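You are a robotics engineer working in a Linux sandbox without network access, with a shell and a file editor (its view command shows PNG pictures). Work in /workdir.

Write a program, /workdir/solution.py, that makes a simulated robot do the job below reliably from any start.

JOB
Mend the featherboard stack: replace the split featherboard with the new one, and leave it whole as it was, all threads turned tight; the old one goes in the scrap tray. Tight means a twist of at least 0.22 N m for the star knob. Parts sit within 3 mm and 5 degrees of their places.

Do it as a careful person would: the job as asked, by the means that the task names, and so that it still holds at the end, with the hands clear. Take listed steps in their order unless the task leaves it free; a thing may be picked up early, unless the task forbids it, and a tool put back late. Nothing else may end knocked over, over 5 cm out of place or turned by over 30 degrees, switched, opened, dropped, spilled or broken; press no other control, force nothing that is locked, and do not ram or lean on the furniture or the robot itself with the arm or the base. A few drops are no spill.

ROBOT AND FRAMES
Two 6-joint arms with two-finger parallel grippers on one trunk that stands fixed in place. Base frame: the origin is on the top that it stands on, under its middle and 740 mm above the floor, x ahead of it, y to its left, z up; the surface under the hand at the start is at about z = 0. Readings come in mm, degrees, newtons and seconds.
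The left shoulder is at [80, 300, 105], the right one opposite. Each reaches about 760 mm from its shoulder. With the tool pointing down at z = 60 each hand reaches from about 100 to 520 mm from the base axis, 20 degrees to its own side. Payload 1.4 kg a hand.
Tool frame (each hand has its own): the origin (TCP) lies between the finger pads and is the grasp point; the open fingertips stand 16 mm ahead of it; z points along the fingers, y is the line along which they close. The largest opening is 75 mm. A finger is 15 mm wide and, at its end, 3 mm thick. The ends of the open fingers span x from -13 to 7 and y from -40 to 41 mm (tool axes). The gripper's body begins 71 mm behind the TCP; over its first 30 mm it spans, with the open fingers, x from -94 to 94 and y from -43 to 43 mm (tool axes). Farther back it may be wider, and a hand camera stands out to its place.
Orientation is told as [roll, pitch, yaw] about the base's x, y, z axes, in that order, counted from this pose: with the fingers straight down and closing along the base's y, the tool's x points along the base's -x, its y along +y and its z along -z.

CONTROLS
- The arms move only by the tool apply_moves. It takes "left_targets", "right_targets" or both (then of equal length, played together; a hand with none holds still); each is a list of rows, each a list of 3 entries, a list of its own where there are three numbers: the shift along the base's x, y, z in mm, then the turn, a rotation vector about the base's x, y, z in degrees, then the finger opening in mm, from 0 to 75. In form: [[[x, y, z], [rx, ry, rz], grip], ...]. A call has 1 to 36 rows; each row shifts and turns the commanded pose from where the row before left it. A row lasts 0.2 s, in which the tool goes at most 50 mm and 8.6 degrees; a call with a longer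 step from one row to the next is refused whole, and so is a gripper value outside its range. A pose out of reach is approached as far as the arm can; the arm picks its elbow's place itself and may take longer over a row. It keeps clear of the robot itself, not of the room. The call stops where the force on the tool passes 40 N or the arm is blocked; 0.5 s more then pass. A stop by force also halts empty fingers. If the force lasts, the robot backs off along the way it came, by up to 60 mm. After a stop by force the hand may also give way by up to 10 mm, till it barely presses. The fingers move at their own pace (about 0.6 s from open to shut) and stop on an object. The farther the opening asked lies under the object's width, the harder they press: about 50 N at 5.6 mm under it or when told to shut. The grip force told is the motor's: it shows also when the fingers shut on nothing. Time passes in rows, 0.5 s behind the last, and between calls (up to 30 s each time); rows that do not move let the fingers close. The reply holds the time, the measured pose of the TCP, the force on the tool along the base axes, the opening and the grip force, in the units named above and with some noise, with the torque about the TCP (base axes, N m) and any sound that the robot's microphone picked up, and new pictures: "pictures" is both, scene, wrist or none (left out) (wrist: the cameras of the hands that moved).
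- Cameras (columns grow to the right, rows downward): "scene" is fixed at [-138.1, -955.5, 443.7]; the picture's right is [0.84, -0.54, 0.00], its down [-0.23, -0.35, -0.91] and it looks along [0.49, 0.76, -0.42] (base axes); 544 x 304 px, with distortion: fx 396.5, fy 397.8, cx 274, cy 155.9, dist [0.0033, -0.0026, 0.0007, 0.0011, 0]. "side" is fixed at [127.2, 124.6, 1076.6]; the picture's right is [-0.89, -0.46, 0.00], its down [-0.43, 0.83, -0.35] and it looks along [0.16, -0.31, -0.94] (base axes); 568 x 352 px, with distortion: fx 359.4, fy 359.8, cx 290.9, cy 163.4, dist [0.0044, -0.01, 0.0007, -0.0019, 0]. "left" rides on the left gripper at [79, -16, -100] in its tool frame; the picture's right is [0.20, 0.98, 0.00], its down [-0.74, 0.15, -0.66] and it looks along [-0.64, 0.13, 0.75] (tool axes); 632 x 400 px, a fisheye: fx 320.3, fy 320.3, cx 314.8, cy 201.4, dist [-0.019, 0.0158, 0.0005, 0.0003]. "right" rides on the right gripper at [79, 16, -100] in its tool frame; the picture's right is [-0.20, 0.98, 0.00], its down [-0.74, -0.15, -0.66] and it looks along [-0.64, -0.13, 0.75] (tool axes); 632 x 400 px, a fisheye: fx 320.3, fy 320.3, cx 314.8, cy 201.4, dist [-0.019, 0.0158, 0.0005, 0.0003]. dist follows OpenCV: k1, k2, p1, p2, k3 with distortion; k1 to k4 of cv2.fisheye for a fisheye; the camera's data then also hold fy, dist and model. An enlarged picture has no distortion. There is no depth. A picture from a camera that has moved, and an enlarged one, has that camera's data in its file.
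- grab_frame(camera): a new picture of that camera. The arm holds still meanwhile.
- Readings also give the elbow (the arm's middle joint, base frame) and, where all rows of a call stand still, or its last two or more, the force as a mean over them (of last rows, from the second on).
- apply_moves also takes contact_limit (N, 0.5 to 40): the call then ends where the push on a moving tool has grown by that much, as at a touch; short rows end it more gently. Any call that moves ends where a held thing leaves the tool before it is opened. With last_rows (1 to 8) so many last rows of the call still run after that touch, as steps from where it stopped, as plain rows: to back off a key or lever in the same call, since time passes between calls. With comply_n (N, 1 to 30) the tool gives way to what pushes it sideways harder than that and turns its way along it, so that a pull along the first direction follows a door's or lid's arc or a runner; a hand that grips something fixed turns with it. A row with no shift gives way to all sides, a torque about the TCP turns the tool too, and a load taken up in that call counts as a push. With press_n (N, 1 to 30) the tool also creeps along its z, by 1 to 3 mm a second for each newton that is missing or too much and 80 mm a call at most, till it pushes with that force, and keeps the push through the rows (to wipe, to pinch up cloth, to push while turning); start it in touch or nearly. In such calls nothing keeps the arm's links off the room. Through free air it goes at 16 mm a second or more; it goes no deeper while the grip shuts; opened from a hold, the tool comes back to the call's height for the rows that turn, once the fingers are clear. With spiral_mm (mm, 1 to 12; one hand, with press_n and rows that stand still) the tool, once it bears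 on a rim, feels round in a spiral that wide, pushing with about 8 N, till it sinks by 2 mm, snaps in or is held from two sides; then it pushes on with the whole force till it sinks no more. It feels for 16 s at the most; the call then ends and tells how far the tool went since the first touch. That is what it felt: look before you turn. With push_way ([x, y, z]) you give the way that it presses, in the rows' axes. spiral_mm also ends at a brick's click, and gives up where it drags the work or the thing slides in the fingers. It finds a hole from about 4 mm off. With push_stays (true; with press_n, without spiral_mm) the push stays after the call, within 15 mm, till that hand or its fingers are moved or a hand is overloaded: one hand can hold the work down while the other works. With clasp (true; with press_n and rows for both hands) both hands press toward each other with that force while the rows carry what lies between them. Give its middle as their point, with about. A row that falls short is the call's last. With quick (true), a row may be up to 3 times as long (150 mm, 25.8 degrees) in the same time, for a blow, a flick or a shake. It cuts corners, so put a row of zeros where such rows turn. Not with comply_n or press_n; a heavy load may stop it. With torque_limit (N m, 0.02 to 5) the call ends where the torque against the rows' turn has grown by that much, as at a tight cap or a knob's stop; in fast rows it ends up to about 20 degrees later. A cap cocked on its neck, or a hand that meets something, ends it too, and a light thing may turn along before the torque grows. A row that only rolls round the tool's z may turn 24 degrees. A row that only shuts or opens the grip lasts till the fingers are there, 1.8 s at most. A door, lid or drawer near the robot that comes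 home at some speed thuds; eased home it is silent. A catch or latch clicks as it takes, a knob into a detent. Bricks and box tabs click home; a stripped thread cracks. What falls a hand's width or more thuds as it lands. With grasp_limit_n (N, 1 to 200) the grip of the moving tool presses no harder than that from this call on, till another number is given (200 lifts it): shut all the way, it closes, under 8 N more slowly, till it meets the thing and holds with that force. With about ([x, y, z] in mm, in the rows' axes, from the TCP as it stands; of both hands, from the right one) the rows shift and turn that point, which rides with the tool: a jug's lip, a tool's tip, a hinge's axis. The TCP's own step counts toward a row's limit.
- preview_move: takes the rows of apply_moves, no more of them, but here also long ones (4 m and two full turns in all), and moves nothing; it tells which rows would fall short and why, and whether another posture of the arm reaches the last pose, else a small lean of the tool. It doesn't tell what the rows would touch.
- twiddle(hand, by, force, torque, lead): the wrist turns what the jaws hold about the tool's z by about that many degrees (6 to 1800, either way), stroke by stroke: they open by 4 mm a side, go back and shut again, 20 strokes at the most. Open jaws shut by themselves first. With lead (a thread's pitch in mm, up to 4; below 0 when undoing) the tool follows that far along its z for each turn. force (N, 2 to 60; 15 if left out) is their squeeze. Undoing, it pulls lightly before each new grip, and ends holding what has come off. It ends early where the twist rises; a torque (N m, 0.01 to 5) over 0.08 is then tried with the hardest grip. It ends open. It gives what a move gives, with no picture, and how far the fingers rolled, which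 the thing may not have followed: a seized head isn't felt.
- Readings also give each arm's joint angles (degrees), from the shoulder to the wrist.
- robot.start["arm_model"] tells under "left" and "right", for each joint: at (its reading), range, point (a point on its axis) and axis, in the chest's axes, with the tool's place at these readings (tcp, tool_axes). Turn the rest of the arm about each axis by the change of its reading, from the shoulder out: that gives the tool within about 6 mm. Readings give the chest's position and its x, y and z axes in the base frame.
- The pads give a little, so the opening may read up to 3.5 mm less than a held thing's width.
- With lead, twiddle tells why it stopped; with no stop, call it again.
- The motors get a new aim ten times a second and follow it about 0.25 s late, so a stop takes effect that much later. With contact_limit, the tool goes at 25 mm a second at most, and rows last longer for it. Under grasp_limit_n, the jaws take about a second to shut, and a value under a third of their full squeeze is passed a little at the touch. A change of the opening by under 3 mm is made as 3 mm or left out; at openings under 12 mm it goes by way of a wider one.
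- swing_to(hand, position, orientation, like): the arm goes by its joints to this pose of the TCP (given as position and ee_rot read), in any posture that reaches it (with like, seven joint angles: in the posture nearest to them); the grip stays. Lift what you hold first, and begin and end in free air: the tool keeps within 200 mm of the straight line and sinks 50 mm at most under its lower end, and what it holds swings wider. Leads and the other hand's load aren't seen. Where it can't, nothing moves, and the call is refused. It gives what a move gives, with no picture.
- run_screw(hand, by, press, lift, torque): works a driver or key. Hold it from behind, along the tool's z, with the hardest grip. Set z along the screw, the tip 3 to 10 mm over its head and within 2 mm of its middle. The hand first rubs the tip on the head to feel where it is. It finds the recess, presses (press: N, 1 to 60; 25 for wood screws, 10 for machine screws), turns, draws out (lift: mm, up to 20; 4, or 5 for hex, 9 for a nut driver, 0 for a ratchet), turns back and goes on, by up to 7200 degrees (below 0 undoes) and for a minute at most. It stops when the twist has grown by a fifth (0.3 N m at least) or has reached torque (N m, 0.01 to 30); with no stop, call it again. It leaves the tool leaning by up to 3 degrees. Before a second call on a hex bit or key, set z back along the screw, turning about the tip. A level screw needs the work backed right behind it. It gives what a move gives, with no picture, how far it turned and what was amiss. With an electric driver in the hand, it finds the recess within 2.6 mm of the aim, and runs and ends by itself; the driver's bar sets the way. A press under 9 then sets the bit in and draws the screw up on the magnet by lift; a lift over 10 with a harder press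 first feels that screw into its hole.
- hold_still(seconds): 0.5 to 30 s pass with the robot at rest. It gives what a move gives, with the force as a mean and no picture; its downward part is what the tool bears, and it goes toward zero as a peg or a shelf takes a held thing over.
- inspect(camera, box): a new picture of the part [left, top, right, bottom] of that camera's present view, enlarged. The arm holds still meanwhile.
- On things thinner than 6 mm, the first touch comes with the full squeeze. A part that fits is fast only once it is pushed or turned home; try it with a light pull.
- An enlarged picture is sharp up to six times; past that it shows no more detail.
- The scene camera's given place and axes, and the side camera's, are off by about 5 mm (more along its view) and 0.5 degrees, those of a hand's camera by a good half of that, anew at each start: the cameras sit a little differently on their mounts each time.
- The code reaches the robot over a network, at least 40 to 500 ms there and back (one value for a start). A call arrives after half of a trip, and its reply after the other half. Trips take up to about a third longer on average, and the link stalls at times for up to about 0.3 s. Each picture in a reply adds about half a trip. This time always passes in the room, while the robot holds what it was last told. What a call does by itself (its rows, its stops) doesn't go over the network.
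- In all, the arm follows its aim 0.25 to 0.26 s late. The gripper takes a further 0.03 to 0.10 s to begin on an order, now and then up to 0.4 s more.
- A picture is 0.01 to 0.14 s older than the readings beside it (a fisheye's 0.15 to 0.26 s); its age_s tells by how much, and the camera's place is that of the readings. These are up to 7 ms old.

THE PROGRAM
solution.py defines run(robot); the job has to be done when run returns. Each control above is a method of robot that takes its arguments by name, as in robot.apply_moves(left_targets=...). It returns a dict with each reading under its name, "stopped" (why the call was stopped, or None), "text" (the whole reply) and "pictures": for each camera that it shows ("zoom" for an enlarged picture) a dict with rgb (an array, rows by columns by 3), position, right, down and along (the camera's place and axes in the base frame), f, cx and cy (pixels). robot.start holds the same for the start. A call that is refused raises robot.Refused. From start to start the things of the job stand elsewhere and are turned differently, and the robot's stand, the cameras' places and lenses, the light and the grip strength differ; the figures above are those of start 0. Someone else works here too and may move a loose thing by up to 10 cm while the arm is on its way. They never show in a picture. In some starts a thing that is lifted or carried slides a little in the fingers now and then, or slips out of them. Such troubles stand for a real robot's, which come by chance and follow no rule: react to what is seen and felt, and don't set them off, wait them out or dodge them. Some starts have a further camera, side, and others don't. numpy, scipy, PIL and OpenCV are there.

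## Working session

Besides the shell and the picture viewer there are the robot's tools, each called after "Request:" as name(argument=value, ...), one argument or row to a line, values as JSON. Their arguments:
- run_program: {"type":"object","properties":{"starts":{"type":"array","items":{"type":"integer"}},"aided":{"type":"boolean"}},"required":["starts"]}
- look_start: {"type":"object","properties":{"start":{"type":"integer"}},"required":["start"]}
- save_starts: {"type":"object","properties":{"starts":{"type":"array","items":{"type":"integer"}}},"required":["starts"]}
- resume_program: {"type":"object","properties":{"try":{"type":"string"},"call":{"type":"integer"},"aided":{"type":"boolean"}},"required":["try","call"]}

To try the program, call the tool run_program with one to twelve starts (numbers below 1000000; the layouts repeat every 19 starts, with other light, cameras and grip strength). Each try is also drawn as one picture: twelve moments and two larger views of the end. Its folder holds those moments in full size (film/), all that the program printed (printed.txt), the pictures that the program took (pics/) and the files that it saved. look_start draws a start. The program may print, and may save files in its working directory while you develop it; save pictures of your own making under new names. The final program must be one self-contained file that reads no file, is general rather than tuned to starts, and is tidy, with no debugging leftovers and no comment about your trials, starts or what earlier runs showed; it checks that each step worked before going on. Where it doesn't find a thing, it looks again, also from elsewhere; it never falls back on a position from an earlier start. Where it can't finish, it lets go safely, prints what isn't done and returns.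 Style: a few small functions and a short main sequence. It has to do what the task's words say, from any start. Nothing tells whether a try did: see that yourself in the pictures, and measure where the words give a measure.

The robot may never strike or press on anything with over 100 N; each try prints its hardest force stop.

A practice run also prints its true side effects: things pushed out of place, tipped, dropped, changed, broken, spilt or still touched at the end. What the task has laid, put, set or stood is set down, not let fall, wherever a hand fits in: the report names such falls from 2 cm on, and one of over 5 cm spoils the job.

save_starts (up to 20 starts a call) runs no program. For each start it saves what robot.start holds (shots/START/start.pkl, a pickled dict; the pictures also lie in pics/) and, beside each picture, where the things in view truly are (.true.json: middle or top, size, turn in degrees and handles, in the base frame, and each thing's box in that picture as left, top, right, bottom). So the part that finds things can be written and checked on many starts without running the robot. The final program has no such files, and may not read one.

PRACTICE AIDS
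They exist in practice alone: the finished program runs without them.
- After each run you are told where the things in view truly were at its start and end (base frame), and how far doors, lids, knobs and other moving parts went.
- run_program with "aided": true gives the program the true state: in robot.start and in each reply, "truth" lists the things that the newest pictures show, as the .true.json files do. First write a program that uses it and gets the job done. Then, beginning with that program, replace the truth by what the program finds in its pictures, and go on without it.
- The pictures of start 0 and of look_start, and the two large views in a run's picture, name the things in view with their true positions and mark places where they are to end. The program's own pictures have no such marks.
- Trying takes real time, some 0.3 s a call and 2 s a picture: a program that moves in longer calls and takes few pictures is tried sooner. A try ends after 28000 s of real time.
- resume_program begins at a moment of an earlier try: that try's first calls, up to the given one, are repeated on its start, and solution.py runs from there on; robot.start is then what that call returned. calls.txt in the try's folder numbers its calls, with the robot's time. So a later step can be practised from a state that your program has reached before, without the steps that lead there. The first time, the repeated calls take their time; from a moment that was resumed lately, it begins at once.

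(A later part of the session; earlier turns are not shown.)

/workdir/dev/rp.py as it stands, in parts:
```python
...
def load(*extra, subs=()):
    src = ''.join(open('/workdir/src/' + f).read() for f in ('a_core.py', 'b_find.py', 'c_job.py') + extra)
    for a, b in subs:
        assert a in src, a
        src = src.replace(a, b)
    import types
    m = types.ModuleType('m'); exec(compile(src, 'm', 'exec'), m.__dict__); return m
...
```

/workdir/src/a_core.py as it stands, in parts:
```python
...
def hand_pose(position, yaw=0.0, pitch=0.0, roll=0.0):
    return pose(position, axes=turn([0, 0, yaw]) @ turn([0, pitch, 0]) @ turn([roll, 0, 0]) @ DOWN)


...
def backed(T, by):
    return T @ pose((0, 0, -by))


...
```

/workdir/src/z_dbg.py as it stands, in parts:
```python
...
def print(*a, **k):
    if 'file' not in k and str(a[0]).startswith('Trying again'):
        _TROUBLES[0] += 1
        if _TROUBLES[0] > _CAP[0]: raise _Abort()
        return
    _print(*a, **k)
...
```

```bash
cd /workdir && cat src/z_dbg.py src/x16.py src/y_drop.py; sed -n 364,388p src/a_core.py
```

```text
# ======== development hooks
import pickle, os, sys, traceback, time as _time
_N = [0]
_LOG = []
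_OUT = open('dbg.txt', 'w')
_SPY = [None]
def _p(*a):
    print(*a, file=_OUT, flush=True)
def _draw(arm, view, things, screens):
    e = Edges(view, arm.camera(), things, screens)
    im = np.ascontiguousarray(view.image[..., ::-1]).astype(np.uint8)
    if len(e.P):
        r, v = e.offsets(3)
        for i, u in enumerate(e.pixel):
            c = (255, 128, 0) if e.crease[i] else (0, 255, 0) if v[i] > .35 and abs(r[i]) < 1.6 else (255, 0, 255) if v[i] > .35 else (0, 255, 255)
            cv2.circle(im, tuple(np.int32(u * 16)), 11, c, -1, cv2.LINE_AA, 4)
    return im
_SHORT = {'station': 'st', 'scrap tray': 'tray', 'split featherboard': 'old', 'new featherboard': 'new', 'red featherboard': 'red', 'clamp bar': 'bar', 'star knob': 'knob', 'spacer': 'sp'}
def _v(x):
    return '(' + ' '.join(f'{a:.1f}' for a in x) + ')'
import warnings; warnings.filterwarnings('ignore', message='Gimbal')
def _six(T):
    return _v(np.r_[T[:3, 3], Rotation.from_matrix(T[:3, :3]).as_euler('xyz', degrees=True)])
def _state(bench, arm):
    return dict(error=arm.error.copy(), doubt=arm.doubt.copy(), mount=arm.mount.copy(), base=arm.base.copy(), joints=arm.joints.copy(), width=arm.width, side=arm.side,
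                things=[(None if t.T is None else t.T.copy(), t.slack, t.holder and t.holder.side) for t in bench.things])
_look = Bench.look
def _blook(self, arm, box=CLOSE_UP, subject=None):
    before = arm.pose(); things = self.standing() + self.held(arm); Ts = [t.T for t in things]; pre = _state(self, arm)
    shot = _look(self, arm, box, subject); view = shot.view
    _N[0] += 1
    _p(f'  look {_N[0]} c{_SPY[0].n}', arm.side[0], _v(np.r_[arm.pose()[:3, 3], hand_angles(arm.pose())]), 'moved', _v(gap(arm.pose(), before)[:3]),
       ' '.join(f'[{"*" if t.holder else ""}{_SHORT[t.name]} {t.match:.2f}/{t.edges}' + (' ' + _v(gap(t.T, T)[[0, 1, 2, 5]]) if np.abs(gap(t.T, T)).max() > 1 else '') + ']' for t, T in zip(things, Ts) if t.edges >= 15))
    cv2.imwrite(f'look{_N[0]:03d}.jpg', _draw(arm, view, things, [arm.hand()]), [cv2.IMWRITE_JPEG_QUALITY, 85])
    _LOG.append(('fit', dict(n=_N[0], pic=view.call, pre=pre, post=_state(self, arm))))
    return shot
Bench.look = _blook
_identify = identify
def identify(bench, shots, thing, poses):
    before = thing.T
    r = _identify(bench, shots, thing, poses)
    _p('  identify', thing.name, f'{len(shots)}x{len(poses)}', r, f'{thing.match:.2f}/{thing.edges}', _six(thing.place()) if thing.T is not None else None, f'tilt {tilt_of(thing.place()):.0f}' if r else '', 'PROPPED' * (thing.slack is ABOUT_LEVEL), '' if r else 'TRUE ' + _truth(thing))
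    if r: cv2.imwrite(f'look{_N[0]:03d}i.jpg', _draw(shots[-1].arm, shots[-1].view, [thing], shots[-1].screens), [cv2.IMWRITE_JPEG_QUALITY, 85])
    return r
def _trace(name):
    f = globals().get(name)
    if f is None: return
    def g(*a, **k):
        parts = [x for x in a if isinstance(x, Thing)]
        _p(f'> {name}', *[t.name + ' ' + (_six(t.place()) if t.T is not None else '') for t in parts], f'c{_SPY[0].n} t{_SPY[0].t}')
        try:
            r = f(*a, **k)
        except Trouble as e:
            _p(f'! {name}: {e}'); raise
        if name in ('slip_over', 'locate', 'find', 'set_down', 'regrasp'): _p(f'< {name}', *[_six(t.place()) + ' mid ' + _v(t.centre()) + f' tilt {tilt_of(t.place()):.0f} TRUE ' + _truth(t) for t in parts if t.T is not None], f'c{_SPY[0].n}')
        return r
    globals()[name] = g
for _n in 'survey find locate pick park scrap stack slip_over unscrew screw_on retighten on_studs recover call_helper set_down regrasp drag hand_over take_apart clear_hands'.split(): _trace(_n)
_tighten = tighten
def tighten(arm, knob):
    r = _tighten(arm, knob)
    if r or arm.twist > .15: _p('  tighten', r, arm.twist, f'z {knob.T[2, 3]:.1f}', f'c{_SPY[0].n}')
    return r
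_vinit = View.__init__
def _vi(self, picture):
    _vinit(self, picture); self.call = picture.get('call')
View.__init__ = _vi
class _Spy:
    def __init__(self, robot):
        self._r = robot; self.start = robot.start; self.Refused = robot.Refused; self.n = 0; self.t = 0; self.truth = {}
    def __getattr__(self, name):
        def call(**kw):
            r = getattr(self._r, name)(**kw); self.n += 1; self.t = r.get('time', self.t)
            for p in r.get('pictures', {}).values(): p['call'] = self.n
            _LOG.append((name, kw, r))
            if r.get('stopped') and 'torque grew' not in r['stopped']: _p(f'  call {self.n} {name} STOPPED:', r['stopped'])
            for line in r.get('text', '').split('\n'):
                if 'sound' in line or 'hear' in line or 'short' in line: _p(f'  call {self.n}', line)
            return r
        return call
_run = run
def run(robot):
    np.set_printoptions(suppress=True, linewidth=220)
    _LOG.append(('start', {}, robot.start)); pickle.dump(robot.start, open('start.pkl', 'wb'))
    _SPY[0] = _Spy(robot)
    try:
        _run(_SPY[0])
    except Trouble as e:
        print('TROUBLE', e); _p(traceback.format_exc())
    finally:
        pickle.dump(_LOG, open('log.pkl', 'wb'))
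_SLACKS = ['FIXED', 'SEATED', 'THREADED', 'LYING', 'ASKEW', 'ABOUT_LEVEL']
def checkpoint(bench, tag):
    spy = _SPY[0]
    state = dict(arms={a.side: {k: v for k, v in a.__dict__.items() if k not in ('robot', 'reply', 'lens')} for a in (bench.worker, bench.helper)}, homes=[p.home for p in bench.parts],
                 things=[(t.T, next((n for n in _SLACKS if globals()[n] is t.slack), t.slack), t.holder and t.holder.side) for t in bench.things])
    pickle.dump(state, open(f'state{spy.n}.pkl', 'wb')); _p('CHECKPOINT', tag, spy.n)
def restore(robot, run, n):
    state = pickle.load(open(f'/workdir/runs/{run}/state{n}.pkl', 'rb'))
    first = pickle.load(open(f'/workdir/runs/{run}/start.pkl', 'rb'))
    now = robot.start; robot.start = first
    pickle.dump(first, open('start.pkl', 'wb'))
    bench = Bench(robot); arms = {a.side: a for a in (bench.worker, bench.helper)}
    for a in arms.values(): a.__dict__.update(state['arms'][a.side])
    for t, (T, slack, side) in zip(bench.things, state['things']): t.T, t.slack, t.holder = T, globals()[slack] if isinstance(slack, str) else slack, side and arms[side]
    for p, h in zip(bench.parts, state['homes']): p.home = h
    return bench
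_NAMES = {'spacer': 'spacer block'}
def _truth(thing):
    """the true pose of the nearest thing of that name in the newest picture, in the station's frame"""
    out = []
    for e in _LOG[::-1]:
        if len(e) == 3 and e[2].get('truth'):
            y0 = next((t['centre'][1] for t in _LOG[0][2].get('truth', []) if t['name'] == 'spacer block' and 'centre' in t), 0)
            out = [f"({t['centre'][0] - 350:.0f} {t['centre'][1] - y0:.0f} {t['centre'][2]:.0f} yaw {wrap(t.get('yaw', 0) + 90):.0f} tilt {t.get('tilt', 0)})" for t in e[2]['truth'] if t['name'] == _NAMES.get(thing.name, thing.name) and 'centre' in t]
            break
    return ' '.join(out)

_CAP = [5]
class _Abort(Exception): pass
_TROUBLES = [0]
_print = print
def print(*a, **k):
    if 'file' not in k and str(a[0]).startswith('Trying again'):
        _TROUBLES[0] += 1
        if _TROUBLES[0] > _CAP[0]: raise _Abort()
        return
    _print(*a, **k)
_move0 = move
def move(bench, part, deliver, done):
    _TROUBLES[0] = 0
    _move0(bench, part, deliver, done)
_run1 = run
def run(robot):
    try: _run1(robot)
    except _Abort: print('ABORTED'); _p('ABORTED')


# ======== tossing (practice only)
_TOSS = dict(N={'star knob': 4, 'clamp bar': 3, 'red featherboard': 3, 'spacer': 3}, SEED=0, LEAN=40, X=(-150, 70), Y=(-150, 150))
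def _toss(bench, arm, part):
    rng = _TOSS['rng']
    for _ in range(200):
        spot = np.r_[rng.uniform(*_TOSS['X']), rng.uniform(*_TOSS['Y']), 60]
        H = hand_pose(spot, arm.bearing(pose(spot)) + rng.uniform(-90, 90), *rng.uniform(-_TOSS['LEAN'], _TOSS['LEAN'], 2))
        H = at_height(H, aloft(bench, arm, [H])[0] + rng.uniform(0, 15))
        if arm.room(H) > 4 and (H @ part.T)[0, 3] + part.size / 2 < FENCE + 10 and (carry(inv(arm.base), spot))[0] > 200: break
    travel(bench, arm, H)
    _TOSS['near'] = part.place()
    arm.play(arm.rest(arm.width + 12) + arm.rest() + arm.rest())
    _p('TOSSED', part.name, _six(part.place()), f'c{_SPY[0].n}')
    raise Trouble('tossed')
def mend(bench):
    _TOSS['rng'] = np.random.default_rng([_TOSS['SEED'], int(abs(bench.worker.robot.start['right_position'][0] * 1000))])
    upper = [bench.spacer, bench.red, bench.bar]
    survey(bench)
    plan_parking(bench, upper + bench.knobs[::-1])
    for knob in bench.knobs:
        knob.slack = THREADED
    for part in (bench.knobs + upper[::-1] + [bench.split])[:_TOSS.get('PARTS', 5)]:
        left = [_TOSS['N'].get(part.name, 0)]
        def deliver(bench, arm, part):
            _TROUBLES[0] = -1
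            checkpoint_ = _p('TAKEN', part.name, f'c{_SPY[0].n}', 'TRUE', _truth(part))
            if left[0] > 0:
                left[0] -= 1
                _toss(bench, arm, part)
            park(bench, arm, part)
            left[0] = -1
        move(bench, part, deliver, lambda b, p: left[0] < 0)
        checkpoint(bench, part.name)
def clear_hands(bench): pass


# ======== forced drops (practice only)
_DROP = dict(bench=None, budget=None, count={}, rng=None, P=0.6, MAX=2, SEED=0, ONLY=None, RANGE=(25, 250))
_binit = Bench.__init__
def _bi(self, robot):
    _binit(self, robot); _DROP['bench'] = self
    _DROP['rng'] = np.random.default_rng([_DROP['SEED'], int(abs(sum(robot.start['right_position']) * 1000 + sum(robot.start['left_position']) * 10))])
Bench.__init__ = _bi
_hold = hold
def hold(arm, part, grasps):
    _hold(arm, part, grasps)
    rng = _DROP['rng']; key = _DROP.get('move')
    _DROP['budget'] = None
    if rng.random() < _DROP['P'] and _DROP['count'].get(key, 0) < _DROP['MAX'] and (_DROP['ONLY'] is None or part.name in _DROP['ONLY']):
        _DROP['budget'] = rng.uniform(*_DROP['RANGE'])
_move = move
def move(bench, part, deliver, done):
    _DROP['move'] = _DROP.get('move', 0) + 1
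    _move(bench, part, deliver, done)
_getattr = _Spy.__getattr__
def _ga(self, name):
    call = _getattr(self, name)
    if name != 'apply_moves': return call
    def moves(**kw):
        side = 'right' if 'right_targets' in kw else 'left'
        bench = _DROP['bench']; arm = bench.worker if side == 'right' else bench.helper
        rows = kw[side + '_targets']
        if _DROP['budget'] is None or not bench.held(arm) or not holds(arm):
            return call(**kw)
        way = np.cumsum([norm(r[0]) for r in rows])
        if way[-1] < _DROP['budget']:
            _DROP['budget'] -= way[-1]
            return call(**kw)
        k = min(int(np.argmax(way >= _DROP['budget'])), 32)
        _DROP['budget'] = None; _DROP['count'][_DROP.get('move')] = _DROP['count'].get(_DROP.get('move'), 0) + 1
        w = float(min(arm.width + 9, 75)); still = [[0, 0, 0], [0, 0, 0]]
        call(**{side + '_targets': rows[:k] + [[r[0], r[1], w] for r in rows[k:k + 2]] + [still + [w]] * 2})
        r = dict(call(**{side + '_targets': [still + [0.0]]}))
        _p('  FORCED DROP', bench.held(arm)[0].name, f'c{self.n}', 'width', r[side + '_width'])
        r['stopped'] = 'forced drop'
        return r
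    return moves
_Spy.__getattr__ = _ga
        self.view, self.P, self.owner, self.crease = view, P[keep], owners[own[keep]], crease[keep]
        self.contrast = np.where((names == 'hole').any(0)[:, None], contrast.mean(1, keepdims=True), contrast)[keep]
        self.unsigned = (crease | shiny)[keep]
        self.shading = 0.75 * ((self.contrast.std(1) > 0.05) & ~self.unsigned)[:, None]  # hue outweighs shadows
        self.contrast -= self.shading * self.contrast.mean(1, keepdims=True)
        self.pixel = view.project(self.P)
        self.along = unit(view.project(self.P + 0.1 * way[keep]) - self.pixel)
        self.across = self.along[:, ::-1] * (-1, 1)
        self.across *= np.sign(self.shift(aside[keep]))[:, None]

    def shift(self, motion):
        """Pixels across the edge by which each point moves for a small motion of it."""
        return ((self.view.project(self.P + 0.05 * motion) - self.pixel) * self.across).sum(1) * 20

    def slopes(self, frame, about):
        """Pixels per mm of shift and per degree of turn, along the axes of a frame (camera's coordinates)."""
        axes = frame[:3, :3].T
        arm = self.P - about
        return np.array([self.shift(a) for a in axes] + [self.shift(np.radians(np.cross(a, arm))) for a in axes]).T

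    def profiles(self, reach):
        """How well the picture shows the expected edge at each offset, and the bare size of the step there."""
        pixels = self.pixel[:, None] + np.arange(-reach - 2, reach + 3)[:, None] * self.across[:, None]
        line = sum(self.view.sample(pixels + k * self.along[:, None]) for k in range(-2, 3)) / 5
        before, after = (line[:, :-4] + line[:, 1:-3]) / 2, (line[:, 3:-1] + line[:, 4:]) / 2
```

```bash
cd /workdir && cat dev/ep.py dev/lg.py dev/calls.py | head -150; ls runs | tail -20
```

```text
"""episodes of a torture run"""
import sys,re
for run in sys.argv[1:]:
    print('==',run)
    out=''
    for l in open(f'/workdir/runs/{run}/dbg.txt'):
        l=l.rstrip()
        if l.startswith('TOSSED') or 'FORCED DROP' in l or ('STOPPED' in l and 'left' in l.split('STOPPED')[1]):
            print(out); out=re.sub(r'\.\d','',l.strip().replace('featherboard','').replace('star ',''))[:60]+' |'
        elif l.startswith('< locate') or l.startswith('< set_down'):
            g=re.search(r'mid \((.*?)\) tilt (\d+) TRUE (.*) c(\d+)',l)
            if g and out:
                mid=[float(v) for v in g.group(1).split()]
                T=re.findall(r'\((\S+) (\S+) (\S+) yaw \S+ tilt (\S+)\)',g.group(3))
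                t=min(T,key=lambda t:sum((float(a)-b)**2 for a,b in zip(t,mid))) if T else None
                e=f'{sum((float(a)-b)**2 for a,b in zip(t,mid))**.5:.0f}' if t else '?'
                if l.startswith('< loc'): out+=f" ({mid[0]:.0f} {mid[1]:.0f} {mid[2]:.0f}) t{g.group(2)}/{t and t[3]} e{e}"
        elif out and l.startswith('> ') and l.split()[1] in('regrasp','drag','hand_over','pick','unscrew'): out+=' '+l.split()[1][:4].upper()
        elif out and l.startswith('!') and 'tossed' not in l and l.split(':',1)[1][:30] not in out[-40:]: out+=' !'+l.split(':',1)[1][:30]
        elif out and (l.startswith('TAKEN') or l.startswith('ABORT')): out+=' '+l.split()[0]+' '+''.join(re.findall(r'c\d+',l))
    print(out)
"""lg.py run from to [l] : condensed log"""
import sys,re
run,a,b=sys.argv[1],int(sys.argv[2]),int(sys.argv[3]); mode=sys.argv[4] if len(sys.argv)>4 else ''
c=0; look=0; nf=0
for l in open(f'/workdir/runs/{run}/dbg.txt'):
    l=l.rstrip()
    m=re.search(r' c(\d+)',l)
    if m: c=int(m.group(1))
    m=re.match(r'  look (\d+)',l)
    if m: look=int(m.group(1))
    if not a<=c<=b: continue
    if l.startswith('  look') and 'l' not in mode: continue
    if l.startswith('  identify') and 'i' not in mode:
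        nf+=' False ' in l; continue
    if re.match(r'> (locate|find|recover|on_studs|slip_over|set_down)|< (locate|regrasp|slip_over)|! (regrasp|park|stack|screw_on|scrap|recover)|CHECK',l) and 'a' not in mode and not ('< locate' in l and last.startswith('> on_studs')):
        last=l; continue
    last=l
    l=l.replace('star knob','knob').replace(' featherboard','').replace('the right arm stopped short: ','').replace('clamp ','')
    if l.startswith('<'): l=re.sub(r'\([^)]*\) mid','mid',l,count=1) if 'p' not in mode else l
    if l.startswith('  look'): l=re.sub(r' moved \([^)]*\)','',l)
    l=re.sub(r'-?\d+\.\d(?!\d)',lambda m:str(int(round(float(m.group())))),l); l=re.sub(r' t\d+','',l)
    print(l[:200]+(f' L{look}' if not l.startswith('  look') else '')+(f' ({nf} fails)' if nf else '')); nf=0
import pickle,sys,numpy as np
np.set_printoptions(suppress=True,linewidth=220,precision=1)
L=pickle.load(open(f'/workdir/runs/{sys.argv[1]}/log.pkl','rb'))
a,b=int(sys.argv[2]),int(sys.argv[3]); n=0
for e in L:
    if e[0] in('fit','start'): continue
    n+=1
    if not a<=n<=b: continue
    k,r=e[1],e[2]
    s='left' if 'left_targets' in k or k.get('camera')=='left' else 'right'
    if e[0]=='apply_moves':
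        rows=k[s+'_targets']
        print(n,s[0],len(rows),np.sum([x[0] for x in rows],0),np.sum([x[1] for x in rows],0),rows[-1][2],{q:v for q,v in k.items() if 'targets' not in q} or '','->',r[s+'_position'],r[s+'_ee_rot'],r[s+'_width'],'F',r[s+'_contact_force'],'Tz',r[s+'_torque'][2],r['time'],r['stopped'] or '')
        if len(sys.argv)>4: print(r['text'])
    else: print(n,e[0],k)
035_start18
035_start5
036_start10
036_start12
036_start14
036_start5
037_start208
037_start209
037_start21
037_start210
037_start211
037_start212
037_start22
037_start24
038_start1
038_start12
038_start13
038_start16
038_start3
038_start7
```

```bash
cd /workdir && python3 dev/ep.py 038_start1 038_start7 038_start13 | cut -c1-330; tail -40 runs/038_start1/dbg.txt | grep -v "  look" | cut -c1-260
```

```text
== 038_start1

TOSSED clamp bar (-29 -83 78 -27 -43 95) c188 | (-19 -96 8) t15/16 e0 PICK TAKEN c208
TOSSED clamp bar (-36 44 92 15 7 -171) c210 | (-40 48 4) t0/0 e1 REGR DRAG (-56 139 4) t0/0 e1 PICK TAKEN c240
TOSSED clamp bar (-52 -70 88 38 -16 -5) c242 | (-39 -58 4) t0/180 e1 REGR PICK (-71 -129 4) t0/180 e1 PICK TAKEN c286
TOSSED clamp bar (-25 56 106 51 33 -156) c288 | (-51 113 4) t0/0 e1 PICK TAKEN c307
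TOSSED clamp bar (-101 -69 59 -15 -3 34) c309 | (-124 -108 4) t0/180 e1 PICK TAKEN c331 PICK TAKEN c353
TOSSED red  (14 0 135 -34 -1 172) c355 | (65 -6 16) t159/159 e1 REGR DRAG (65 -14 17) t159/159 e0 REGR DRAG (64 -26 17) t159/159 e1 REGR DRAG (62 -10 17) t158/158 e1 REGR DRAG (61 -33 18) t157/157 e0 REGR DRAG (61 -10 18) t157/158 e1 (62 -10 17) t157/158 e1 REGR DRAG (61 -36 17) t157/157 e1 REGR DRAG (60 -13 18) t157/157 e1 REGR
TOSSED red  (-41 72 81 33 -27 -88) c576 | (-58 113 29) t90/90 e1 REGR PICK ! the right arm stopped short:  REGR PICK (-84 146 65) t90/90 e1 REGR PICK ! the right arm stopped short:  ABORTED 
== 038_start7

TOSSED clamp bar (-37 -18 102 -49 3 20) c185 | (-78 -38 4) t0/180 e0 PICK TAKEN c204
TOSSED clamp bar (-87 -21 83 41 -24 32) c206 | (-80 14 4) t0/0 e1 PICK TAKEN c225
TOSSED clamp bar (-71 -74 74 -25 -14 105) c227 | (-77 -99 4) t0/180 e0 PICK TAKEN c247
TOSSED clamp bar (-90 127 66 -19 -40 126) c249 | (-90 122 4) t0/180 e0 PICK TAKEN c268
TOSSED clamp bar (9 -81 104 9 39 176) c270 | (30 -98 4) t0/180 e1 REGR PICK (-42 -129 4) t0/180 e1 PICK TAKEN c319 PICK TAKEN c337
TOSSED red  (-78 68 96 38 -2 31) c339 | (-98 61 12) t7/6 e1 PICK TAKEN c359
TOSSED red  (7 0 117 21 32 140) c361 | (1 -3 46) t0/0 e1 REGR PICK (-114 -3 7) t0/0 e0 PICK TAKEN c405
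TOSSED red  (-67 78 92 -5 -33 55) c407 | (-54 105 13) t9/9 e1 PICK TAKEN c427
TOSSED red  (24 -27 95 -13 -11 137) c429 | (66 -46 18) t161/152 e2 REGR DRAG (66 -46 20) t151/152 e0 REGR DRAG (66 -47 18) t165/153 e1 REGR DRAG (66 -46 20) t153/153 e1 REGR DRAG (66 -47 20) t153/153 e2 REGR DRAG (66 -46 20) t154/153 e1 (66 -46 19) t153/153 e0 REGR DRAG ! the red featherboard is not w (66 -47 19) t154/153 e1 REG
== 038_start13

TOSSED clamp bar (20 118 74 -29 33 82) c192 | (28 122 4) t0/0 e1 PICK TAKEN c212
TOSSED clamp bar (2 96 108 -39 -20 132) c214 | (-11 115 4) t0/0 e1 PICK TAKEN c233
TOSSED clamp bar (-38 -70 66 -9 9 39) c235 | (-50 -74 8) t4/4 e0 REGR PICK (-70 -99 4) t0/0 e0 PICK TAKEN c277
TOSSED clamp bar (-43 -41 86 -49 -6 152) c279 | (-75 -14 4) t0/180 e0 PICK TAKEN c299
TOSSED clamp bar (-80 -62 73 6 38 -82) c301 | (-80 -60 4) t0/180 e1 PICK TAKEN c321 PICK TAKEN c339
TOSSED red  (12 -71 116 -42 -9 102) c341 | (15 -119 7) t179/180 e0 REGR PICK (-127 88 7) t180/180 e1 REGR PICK REGR PICK ! the right arm stopped short:  (-155 98 65) t90/90 e0 REGR PICK ! the right arm stopped short:  (-212 124 7) t180/180 e1 REGR PICK (-159 89 7) t180/180 e0 REGR PICK REGR PICK ! the right arm stopped short:  (
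TOSSED red  (13 28 90 -0 -10 -46) c488 | (39 48 52) t41/41 e0 REGR PICK (2 182 7) t0/0 e1 PICK TAKEN c535
TOSSED red  (-34 44 92 50 24 -121) c537 | (-75 16 7) t0/0 e1 PICK TAKEN c556
TOSSED red  (-29 -29 100 -42 29 154) c558 | (-77 -20 7) t0/0 e1 REGR PICK (-119 -120 7) t0/0 e0 PICK TAKEN c601 PICK TAKEN c622
TOSSED spacer (-19 3 103 -56 30 90) c624 | (14 3 29) t0/0 e0 REGR PICK (-120 60 9) t0/0 e1 PICK TAKEN c670
TOSSED spacer (-15 -79 96 -21 -23 40) c672 | (-35 -104 9) t0/0 e1 REGR PICK (-80 -111 9) t0/0 e0 PICK TAKEN c713
TOSSED spacer (-1 -43 109 -42 -34 132) c715 | (-47 15 23) t14/166 e1 PICK TAKEN c732 PICK TAKEN c750
TOSSED split  (-53 -66 97 -46 0 132) c752 | (-79 -24 7) t0/0 e0 REGR PICK (-124 83 7) t0/0 e1 PICK TAKEN c794
TOSSED split  (22 -35 108 15 -43 15) c797 | (57 52 7) t180/180 e0 REGR DRAG (63 -36 7) t180/180 e0 REGR DRAG (61 -52 7) t180/180 e0 REGR DRAG (59 -71 7) t180/180 e1 REGR DRAG (59 -65 7) t180/180 e0 REGR DRAG (59 -58 7) t180/180 e1 (59 -59 7) t180/180 e0 REGR DRAG (61 -40 7) t180/180 e1 REGR DRAG (60 -55 7) t180/180 e0 REGR DRAG 
> locate red featherboard  c610 t1215.8
> find red featherboard  c610 t1215.8
  identify red featherboard 1x15 True 1.04/82 (-74.6 151.9 65.3 -90.0 -0.0 179.8) tilt 90  
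  identify red featherboard 1x4 True 1.03/87 (-74.0 151.0 65.3 -90.0 0.0 179.4) tilt 90  
  identify red featherboard 2x18 True 1.02/199 (-74.7 153.6 65.3 -90.0 -0.0 -179.7) tilt 90  
  identify red featherboard 2x4 True 1.01/203 (-74.5 152.9 65.3 -90.0 0.0 -179.9) tilt 90  
< find (-74.5 152.9 65.3 -90.0 0.0 -179.9) mid (-83.5 145.8 65.1) tilt 90 TRUE (-83 146 65 yaw 90 tilt 90) c616
< locate (-74.5 152.9 65.3 -90.0 0.0 -179.9) mid (-83.5 145.8 65.1) tilt 90 TRUE (-83 146 65 yaw 90 tilt 90) c616
> regrasp red featherboard (-74.5 152.9 65.3 -90.0 0.0 -179.9) c616 t1226.6
> pick red featherboard (-74.5 152.9 65.3 -90.0 0.0 -179.9) c616 t1226.6
> park red featherboard (-75.2 153.4 102.5 -89.6 -0.8 179.9) c626 t1248.0
  call 627 right hand out of reach, approached as far as the arm can: row 7 (row 7: joint 6 at its end (1 is at the shoulder); short by 5.0 mm and 8.0 degrees)
! park: the right arm stopped short: out of reach
! regrasp: the right arm stopped short: out of reach
> recover red featherboard (-74.1 129.9 95.7 -52.2 -0.3 -179.5) c627 t1250.3
> park red featherboard (-75.6 130.0 95.9 -52.4 -0.6 -179.0) c629 t1251.5
  call 630 right hand out of reach, approached as far as the arm can: row 2 (row 2: joint 6 at its end (1 is at the shoulder); short by 1.0 mm and 6.0 degrees)
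! park: the right arm stopped short: out of reach
! recover: the right arm stopped short: out of reach
> recover red featherboard (-74.1 128.6 95.0 -51.2 -0.5 -179.2) c630 t1253.0
> park red featherboard (-74.2 128.8 95.2 -51.3 -0.5 -179.1) c632 t1254.2
  call 633 right hand out of reach, approached as far as the arm can: row 2 (row 2: joint 6 at its end (1 is at the shoulder); short by 1.0 mm and 5.0 degrees)
! park: the right arm stopped short: out of reach
! recover: the right arm stopped short: out of reach
> recover red featherboard (-73.7 127.1 94.6 -50.7 -0.5 -178.9) c633 t1255.6
> park red featherboard (-74.1 127.9 94.8 -50.9 -0.5 -178.8) c635 t1256.8
  call 636 right hand out of reach, approached as far as the arm can: row 2 (row 2: joint 6 at its end (1 is at the shoulder); short by 1.0 mm and 4.0 degrees)
! park: the right arm stopped short: out of reach
! recover: the right arm stopped short: out of reach
ABORTED
```

```bash
cd /workdir && python3 -c "
import pickle
s=pickle.load(open('runs/038_start1/start.pkl','rb'))
print(s['arm_model']['right']['range'], s['arm_model']['right']['at'], s['arm_model']['right']['axis'])
"
```

```text
[[-148.0, 173.0], [-88.0, 118.0], [0.0, 0.0], [2.0, 175.0], [-88.0, 88.0], [2.0, 178.0], [-118.0, 118.0]] [0.34, 26.26, 0.0, 73.08, 82.63, 89.8, 0.37] [[0.0, 0.0, 1.0], [-0.0059, 1.0, 0.0], [0.0, 0.0, 0.0], [-0.0059, 1.0, 0.0], [-0.0059, 1.0, 0.0], [-0.9994, -0.0059, 0.0342], [-0.0342, 0.0034, -0.9994]]
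```

```bash
cd /workdir && python3 - <<'E'
import pickle,numpy as np
np.set_printoptions(suppress=True,linewidth=220,precision=1)
L=pickle.load(open('runs/038_start1/log.pkl','rb'))
n=0
for e in L:
    if e[0] in('fit','start'): continue
    n+=1
    if 622<=n<=637 or 590<=n<=600:
        if e[0]=='apply_moves':
            r=e[2]; print(n,len(e[1]['right_targets']),r['right_position'],r['right_ee_rot'],np.array(r['right_joint angles'])[[0,1,3,4,5,6]], np.sum([x[0] for x in e[1]['right_targets']],0),np.sum([x[1] for x in e[1]['right_targets']],0), r['stopped'])
E
python3 dev/lg.py 038_start1 576 612 | cut -c1-200; python3 dev/lg.py 038_start13 400 470 | cut -c1-200
```

```text
591 3 [284.7, -150.2, 41.8] [-0.2, -43.3, 29.7] [ 35.6 -26.  151.9  11.   94.2   4.3] [ 10.9   5.1 -11.1] [ 0.   0.  -0.3] None
592 2 [284.7, -150.1, 40.7] [0.4, -43.2, 29.4] [ 35.2 -25.8 152.1  10.7  93.6   4.3] [-0.1  0.  -0.6] [0.1 0.1 0.1] None
594 4 [289.0, -147.4, 35.1] [0.5, -43.5, 29.0] [ 35.3 -23.7 152.5   7.8  93.8   4.6] [ 3.8  2.5 -6. ] [-0.1 -0.  -0.4] None
595 8 [285.8, -149.4, 72.2] [0.4, -42.3, 29.1] [ 35.1 -27.7 145.   20.5  93.6   4.5] [ 0.3  0.  43.5] [ 0.4 -0.1  0.1] None
597 35 [253.1, -122.9, 119.6] [1.6, -1.8, 168.0] [  50.5   -5.1  110.4   77.    89.1 -117.5] [-31.7  26.1  16.1] [-18.3  -4.1 152. ] None
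598 3 [253.0, -123.3, 120.7] [1.7, -1.9, 168.0] [  50.5   -5.1  110.2   77.3   89.1 -117.6] [-0.  -0.   2.5] [0. 0. 0.] None
600 11 [257.5, -113.4, 93.6] [3.1, 43.4, -177.5] [  74.9  -15.3  143.3   39.8  132.1 -111.1] [  4.4  10.  -27.3] [ -5.4 -45.3  13.5] None
622 3 [270.0, -119.4, 96.9] [-2.9, 45.8, -91.4] [  8.1  -8.  138.   44.4  44.4 100.7] [ -0.6  12.  -11.6] [-0.3 -0.1  0. ] None
624 5 [269.8, -113.7, 89.4] [-2.6, 45.0, -91.2] [  9.9  -7.7 139.2  41.2  45.5 103.1] [-0.2  5.6 -6.2] [-0.4 -0.1  0.1] None
625 8 [268.1, -114.5, 126.5] [-3.5, 44.4, -91.8] [ 10.  -11.4 132.7  52.   45.9 103.1] [-0.   0.2 42.2] [-0.1 -0.1 -0.1] None
627 24 [266.3, -120.6, 124.6] [-2.6, 6.3, -88.8] [ 28.7  -6.  111.8  73.7  83.2 117.4] [-33.5  21.8 -92.6] [-67.2 -39.1  63.8] None
628 3 [266.3, -120.6, 124.6] [-2.6, 6.3, -88.8] [ 28.7  -6.  111.8  73.7  83.2 117.4] [0. 0. 0.] [0. 0. 0.] None
630 19 [267.7, -121.3, 123.6] [-2.5, 5.0, -88.9] [ 29.2  -5.4 111.1  74.2  84.4 117.9] [ 59.5  80.5 -85.5] [-28.5 -39.6  60.9] None
631 3 [267.7, -121.3, 123.7] [-2.5, 5.0, -88.9] [ 29.1  -5.4 111.1  74.2  84.4 117.9] [0. 0. 0.] [0. 0. 0.] None
633 19 [268.1, -122.7, 123.1] [-2.5, 4.4, -88.6] [ 29.1  -5.2 111.   74.4  84.9 117.7] [ 58.3  81.1 -84.5] [-27.3 -39.6  61. ] None
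634 3 [267.9, -122.5, 123.1] [-2.5, 4.4, -88.6] [ 29.2  -5.2 111.   74.4  84.9 117.7] [0. 0. 0.] [0. 0. 0.] None
636 19 [269.0, -124.5, 121.5] [-2.5, 3.1, -88.4] [ 29.4  -4.6 110.5  74.9  86.1 117.7] [ 58.4  82.2 -83.9] [-26.9 -39.8  60.6] None
TOSSED red (-42 73 81 34 -28 -88) c576 L154
< find mid (-58 113 29) tilt 90 TRUE (-57 112 29 yaw -60 tilt 90) c585 L157
> regrasp red (-54 106 20 -60 -90 0) c585 L157
> pick red (-54 106 20 -60 -90 0) c585 L157
> park red (-56 102 57 -82 -89 21) c596 L161 (1 fails)
  call 597 right hand out of reach, approached as far as the arm can: row 26 (row 26: joint 6 at its end (1 is at the shoulder); short by 1 mm and 4 degrees) L161
> park red (-93 139 102 -90 -45 168) c599 L162
< set_down mid (-82 145 65) tilt 90 TRUE (-83 146 65 yaw 90 tilt 90) c606 L164
> regrasp red (-73 152 65 -90 0 -180) c606 L164
> pick red (-73 152 65 -90 0 -180) c606 L164
  call 607 right hand out of reach, approached as far as the arm can: row 7 (row 7: joint 6 at its end (1 is at the shoulder); short by 1 mm and 3 degrees) L164
! pick: out of reach L164
  call 403 right hand out of reach, approached as far as the arm can: row 1 (row 1: the arm would meet the robot's body; short by 6 mm and 0 degrees) L96
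< find mid (-155 98 65) tilt 90 TRUE (-155 98 65 yaw -29 tilt 90) c410 L99
> regrasp red (-153 87 65 -90 0 60) c410 L99
> pick red (-153 87 65 -90 0 60) c410 L99
  call 411 right hand out of reach, approached as far as the arm can: row 22 (row 22: the arm would meet the robot's body; short by 13 mm and 0 degrees) L99
! pick: out of reach L99
< find mid (-212 124 7) tilt 180 TRUE (-212 124 7 yaw -116 tilt 180) c418 L102 (1 fails)
> regrasp red (-217 116 14 180 0 64) c418 L102
> pick red (-217 116 14 180 0 64) c418 L102
> park red (-219 114 54 -180 0 64) c428 L106
< set_down mid (-159 89 7) tilt 180 TRUE (-159 89 7 yaw -90 tilt 180) c435 L108
< find mid (-159 89 7) tilt 180 TRUE (-159 89 7 yaw -90 tilt 180) c441 L111
> regrasp red (-159 80 14 180 0 90) c441 L111
> pick red (-159 80 14 180 0 90) c441 L111
> park red (-159 78 54 -180 0 90) c454 L115
< set_down mid (-162 92 65) tilt 90 TRUE (-160 91 65 yaw -31 tilt 90) c461 L117
> regrasp red (-160 81 65 -90 0 60) c461 L117
> pick red (-160 81 65 -90 0 60) c461 L117
  call 463 right hand out of reach, approached as far as the arm can: row 11 (row 11: the arm would meet the robot's body; short by 7 mm and 3 degrees) L117
! pick: out of reach L117
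```

```bash
cd /workdir && python3 - <<'E'
import pickle,numpy as np
np.set_printoptions(suppress=True,linewidth=220,precision=1)
L=pickle.load(open('runs/038_start13/log.pkl','rb'))
n=0
for e in L:
    if e[0] in('fit','start'): continue
    n+=1
    if 396<=n<=405 or 410<=n<=412 or 461<=n<=464:
        if e[0]=='apply_moves':
            r=e[2]; print(n,len(e[1]['right_targets']),r['right_position'],r['right_ee_rot'],np.array(r['right_joint angles'])[[0,1,3,4,5,6]], np.sum([x[0] for x in e[1]['right_targets']],0),np.sum([x[1] for x in e[1]['right_targets']],0), r['stopped'], r['right_elbow'])
E
python3 dev/lg.py 038_start13 341 403 | cut -c1-200; grep -h "would meet" runs/*/dbg.txt | wc -l;  grep -l "would meet" runs/*/dbg.txt
```

```text
396 7 [208.7, -151.9, 58.7] [-0.7, 46.5, -34.2] [ 13.3  22.5 117.   76.4  58.2  36.7] [  0.2   0.2 -21.3] [-0.  -0.  -0.1] None [178.0, -272.0, 349.1]
397 3 [206.8, -151.2, 59.4] [-1.3, 47.1, -34.7] [ 13.4  22.7 117.2  76.7  58.   36.7] [-1.3  1.   4.1] [ 0.5  0.5 -0.2] None [179.1, -272.0, 349.2]
398 4 [227.6, -162.7, 85.2] [-1.3, 47.3, -35.0] [ 10.2  23.5 109.6  85.1  59.6  33.9] [ 21.3 -13.   24.5] [-0.  -0.1 -0. ] None [182.9, -278.1, 346.9]
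400 36 [160.4, -132.7, 156.2] [1.1, -1.7, 131.4] [ 68.8 -12.4 108.2  84.4  87.9 -62.6] [-68.5  30.2  70.5] [-20.6 -40.8 161.7] None [47.1, -334.0, 362.9]
401 16 [155.8, -133.7, 109.6] [0.2, 43.7, 146.0] [ 95.9   8.4 119.5  83.7 121.8 -40.8] [ -3.6  -0.5 -55. ] [-24.4 -38.3  13.5] None [54.0, -242.0, 366.1]
402 2 [155.5, -133.7, 109.6] [0.2, 43.7, 146.0] [ 95.9   8.4 119.5  83.7 121.8 -40.8] [0. 0. 0.] [0. 0. 0.] None [54.0, -242.0, 366.1]
403 5 [155.5, -133.7, 109.6] [0.2, 43.7, 146.0] [ 95.9   8.4 119.5  83.7 121.8 -40.8] [-14.9   9.3  17.7] [ 4.9  0.7 -0. ] None [54.0, -242.0, 366.1]
404 2 [155.5, -133.7, 109.6] [0.2, 43.7, 146.0] [ 95.9   8.4 119.5  83.7 121.8 -40.8] [0. 0. 0.] [0. 0. 0.] None [54.0, -242.0, 366.1]
405 10 [190.3, -161.9, 133.3] [0.3, -1.4, 149.5] [ 58.8 -18.8 118.1  81.   88.6 -90.7] [ 35.  -27.9  26. ] [24.5 38.4  2.8] None [26.1, -356.1, 355.0]
411 24 [155.8, -135.7, 118.1] [-0.9, 43.1, 146.9] [ 96.5   5.8 119.9  84.5 122.4 -41.8] [-27.5  18.2 -60.3] [-23.1 -39.5  64.7] None [55.1, -253.9, 367.9]
412 2 [155.8, -135.7, 118.1] [-0.8, 43.1, 146.9] [ 96.5   5.8 119.9  84.5 122.4 -41.8] [0. 0. 0.] [0. 0. 0.] None [55.1, -253.9, 367.9]
462 36 [151.4, -141.6, 138.3] [1.3, -1.3, 141.8] [ 71.6 -16.4 115.3  81.8  88.4 -70.3] [-69.9  31.8  33.7] [-20.3 -38.1 171.1] None [42.9, -352.0, 358.0]
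463 13 [149.7, -143.0, 132.1] [-4.2, 40.6, 143.8] [ 97.8   1.4 119.5  86.9 121.2 -39.7] [ -0.2  -1.8 -35.6] [-24.5 -38.4   3.4] None [56.0, -274.0, 368.9]
464 2 [149.7, -143.0, 132.1] [-4.2, 40.6, 143.8] [ 97.8   1.3 119.5  86.9 121.2 -39.7] [0. 0. 0.] [0. 0. 0.] None [56.0, -274.0, 368.9]
TOSSED red (13 -72 116 -42 -10 102) c341 L75
< find mid (15 -119 7) tilt 179 TRUE (15 -119 7 yaw 103 tilt 180) c348 L78
> regrasp red (13 -110 14 180 0 -77) c348 L78
> pick red (13 -110 14 180 0 -77) c348 L78
> park red (13 -110 84 180 0 -77) c363 L82
< set_down mid (-127 87 7) tilt 180 TRUE (-126 88 7 yaw -120 tilt 180) c370 L84
< find mid (-127 88 7) tilt 180 TRUE (-126 88 7 yaw -120 tilt 180) c376 L87
< find mid (27 -176 15) tilt 57 TRUE (-129 -10 13 yaw 150 tilt 0) (26 -175 15 yaw 156 tilt 57) c382 L90
> regrasp red (-132 80 14 180 0 60) c382 L90
> pick red (-132 80 14 180 0 60) c382 L90
> park red (-129 78 55 -180 1 61) c392 L94
< set_down mid (-155 102 65) tilt 90 TRUE (-153 101 65 yaw -31 tilt 90) c399 L96
> regrasp red (-153 91 65 -90 0 59) c399 L96
> pick red (-153 91 65 -90 0 59) c399 L96
  call 401 right hand out of reach, approached as far as the arm can: row 15 (row 15: the arm would meet the robot's body; short by 7 mm and 0 degrees) L96
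! pick: out of reach L96
  call 403 right hand out of reach, approached as far as the arm can: row 1 (row 1: the arm would meet the robot's body; short by 6 mm and 0 degrees) L96
237
runs/018_start15/dbg.txt
runs/020_start1/dbg.txt
runs/021_start24/dbg.txt
runs/027_start36/dbg.txt
runs/035_start14/dbg.txt
runs/038_start13/dbg.txt
```

```bash
cd /workdir && cat > dev/meet.py <<'E'
import pickle,numpy as np,sys,glob,re
sys.path.insert(0,'/workdir/dev')
np.set_printoptions(suppress=True,linewidth=220,precision=0)
exec(open('src/a_core.py').read())
for run in '018_start15 020_start1 021_start24 027_start36 035_start14 038_start13'.split():
    L=pickle.load(open(f'runs/{run}/log.pkl','rb')); n=0; last=None
    for e in L:
        if e[0] in('fit','start'): continue
        n+=1
        if e[0]=='apply_moves' and 'would meet' in e[2]['text']:
            s='left' if 'left_targets' in e[1] else 'right'; r=e[2]
            ro,p,y=r[s+'_ee_rot']; H=hand_pose(r[s+'_position'],y,p,ro)
            key=tuple(np.round(H[:3,3]/10))
            if key==last: continue
            last=key
            print(run,n,s[0],H[:3,3],np.array([ro,p,y]),'wrist100',backed(H,100)[:3,3],'185',backed(H,185)[:3,3],np.array(r[s+'_joint angles'])[[0,1,3,4,5,6]], r['stopped'])
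s=pickle.load(open('runs/038_start1/start.pkl','rb'))
print(np.array(s['arm_model']['right']['point']), s['arm_model']['right']['tcp'])
E
python3 dev/meet.py 2>&1 | cut -c1-220 | head -50
```

```text
018_start15 68 r [ 231. -332.   19.] [ 0. -3. -4.] wrist100 [ 225. -331.  119.] 185 [ 220. -331.  204.] [-10. -10. 138.  49.  90.  -6.] None
018_start15 92 r [ 213. -347.   60.] [-0. -4. -4.] wrist100 [ 207. -346.  159.] 185 [ 202. -345.  244.] [-14. -17. 134.  60.  90. -11.] None
021_start24 752 r [84.  2. 64.] [ 0. -0. 29.] wrist100 [ 84.   1. 164.] 185 [ 84.   1. 249.] [ 79.  14. 103.  63.  90.  50.] None
027_start36 67 r [ 241. -268.   41.] [-16. -19.  11.] wrist100 [ 206. -246.  132.] 185 [ 176. -228.  210.] [ 25. -22. 142.  46. 110.  14.] None
035_start14 177 r [ 160. -301.  101.] [-1. -1. 26.] wrist100 [ 158. -301.  201.] 185 [ 157. -300.  286.] [  8. -31. 132.  78.  90. -18.] None
038_start13 401 r [ 156. -134.  110.] [  0.  44. 146.] wrist100 [ 99. -95. 182.] 185 [ 50. -62. 243.] [ 96.   8. 120.  84. 122. -41.] None
038_start13 411 r [ 156. -136.  118.] [ -1.  43. 147.] wrist100 [  98. -100.  191.] 185 [ 48. -69. 253.] [ 96.   6. 120.  84. 122. -42.] None
038_start13 463 r [ 150. -143.  132.] [ -4.  41. 144.] wrist100 [  93. -111.  208.] 185 [ 45. -83. 272.] [ 98.   1. 120.  87. 121. -40.] None
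[[  60. -300.  -41.]
 [  80. -300.    0.]
 [  80. -300.    0.]
 [ 197. -299.  237.]
 [ 448. -298.  256.]
 [ 485. -298.  181.]
 [ 444. -298.  147.]] [396.1, -297.1, 17.6]
```

View /workdir/start0/pics/000_scene.png

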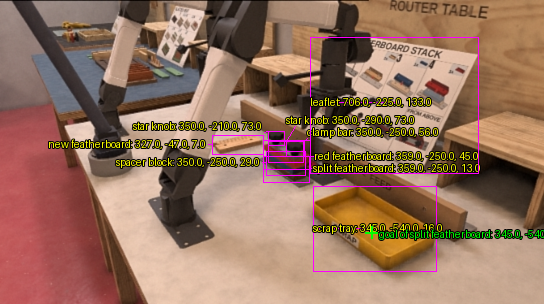

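```bash
cd /workdir && cat src/x15.py; cat dev/ed.py; ls runs/038_start7/state* runs/038_start13/state* runs/038_start1/state*; grep -n "TOSSED" runs/038_start7/dbg.txt | tail -2; grep -n "TOSSED" runs/038_start13/dbg.txt | tail -1; head -5 runs/038_start7/calls.txt; sed -n 428,434p runs/038_start7/calls.txt
```

```text
def run(robot):
    bench = restore(robot, '033_start205', 253)
    move(bench, bench.new, stack, seated)
"""tiny editing helpers"""
class F:
    def __init__(s,n): s.p='/workdir/src/'+n; s.t=open(s.p).read()
    def __enter__(s): return s
    def __exit__(s,e,*a):
        if e is None: open(s.p,'w').write(s.t)
    def rep(s,a,b):
        assert s.t.count(a)==1,(s.t.count(a),a); s.t=s.t.replace(a,b)
    def between(s,a,b,new):
        i=s.t.index(a); j=s.t.index(b,i); s.t=s.t[:i]+new+s.t[j:]
runs/038_start1/state173.pkl
runs/038_start1/state338.pkl
runs/038_start1/state98.pkl
runs/038_start13/state104.pkl
runs/038_start13/state179.pkl
runs/038_start13/state328.pkl
runs/038_start13/state608.pkl
runs/038_start13/state739.pkl
runs/038_start7/state173.pkl
runs/038_start7/state326.pkl
runs/038_start7/state98.pkl
252:TOSSED red featherboard (-67.2 78.8 92.0 -5.5 -33.1 55.4) c407
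271:TOSSED red featherboard (24.4 -27.9 95.9 -13.1 -11.9 137.2) c429
613:TOSSED split featherboard (22.0 -35.7 108.2 15.3 -43.0 15.5) c797
1 1.2 s apply_moves
2 4.1 s apply_moves
3 4.4 s inspect
4 6.9 s apply_moves
5 7.3 s grab_frame
428 916.0 s apply_moves
429 917.7 s apply_moves
430 919.0 s apply_moves
431 920.9 s apply_moves
432 922.2 s apply_moves
433 925.3 s apply_moves
434 925.6 s inspect
```

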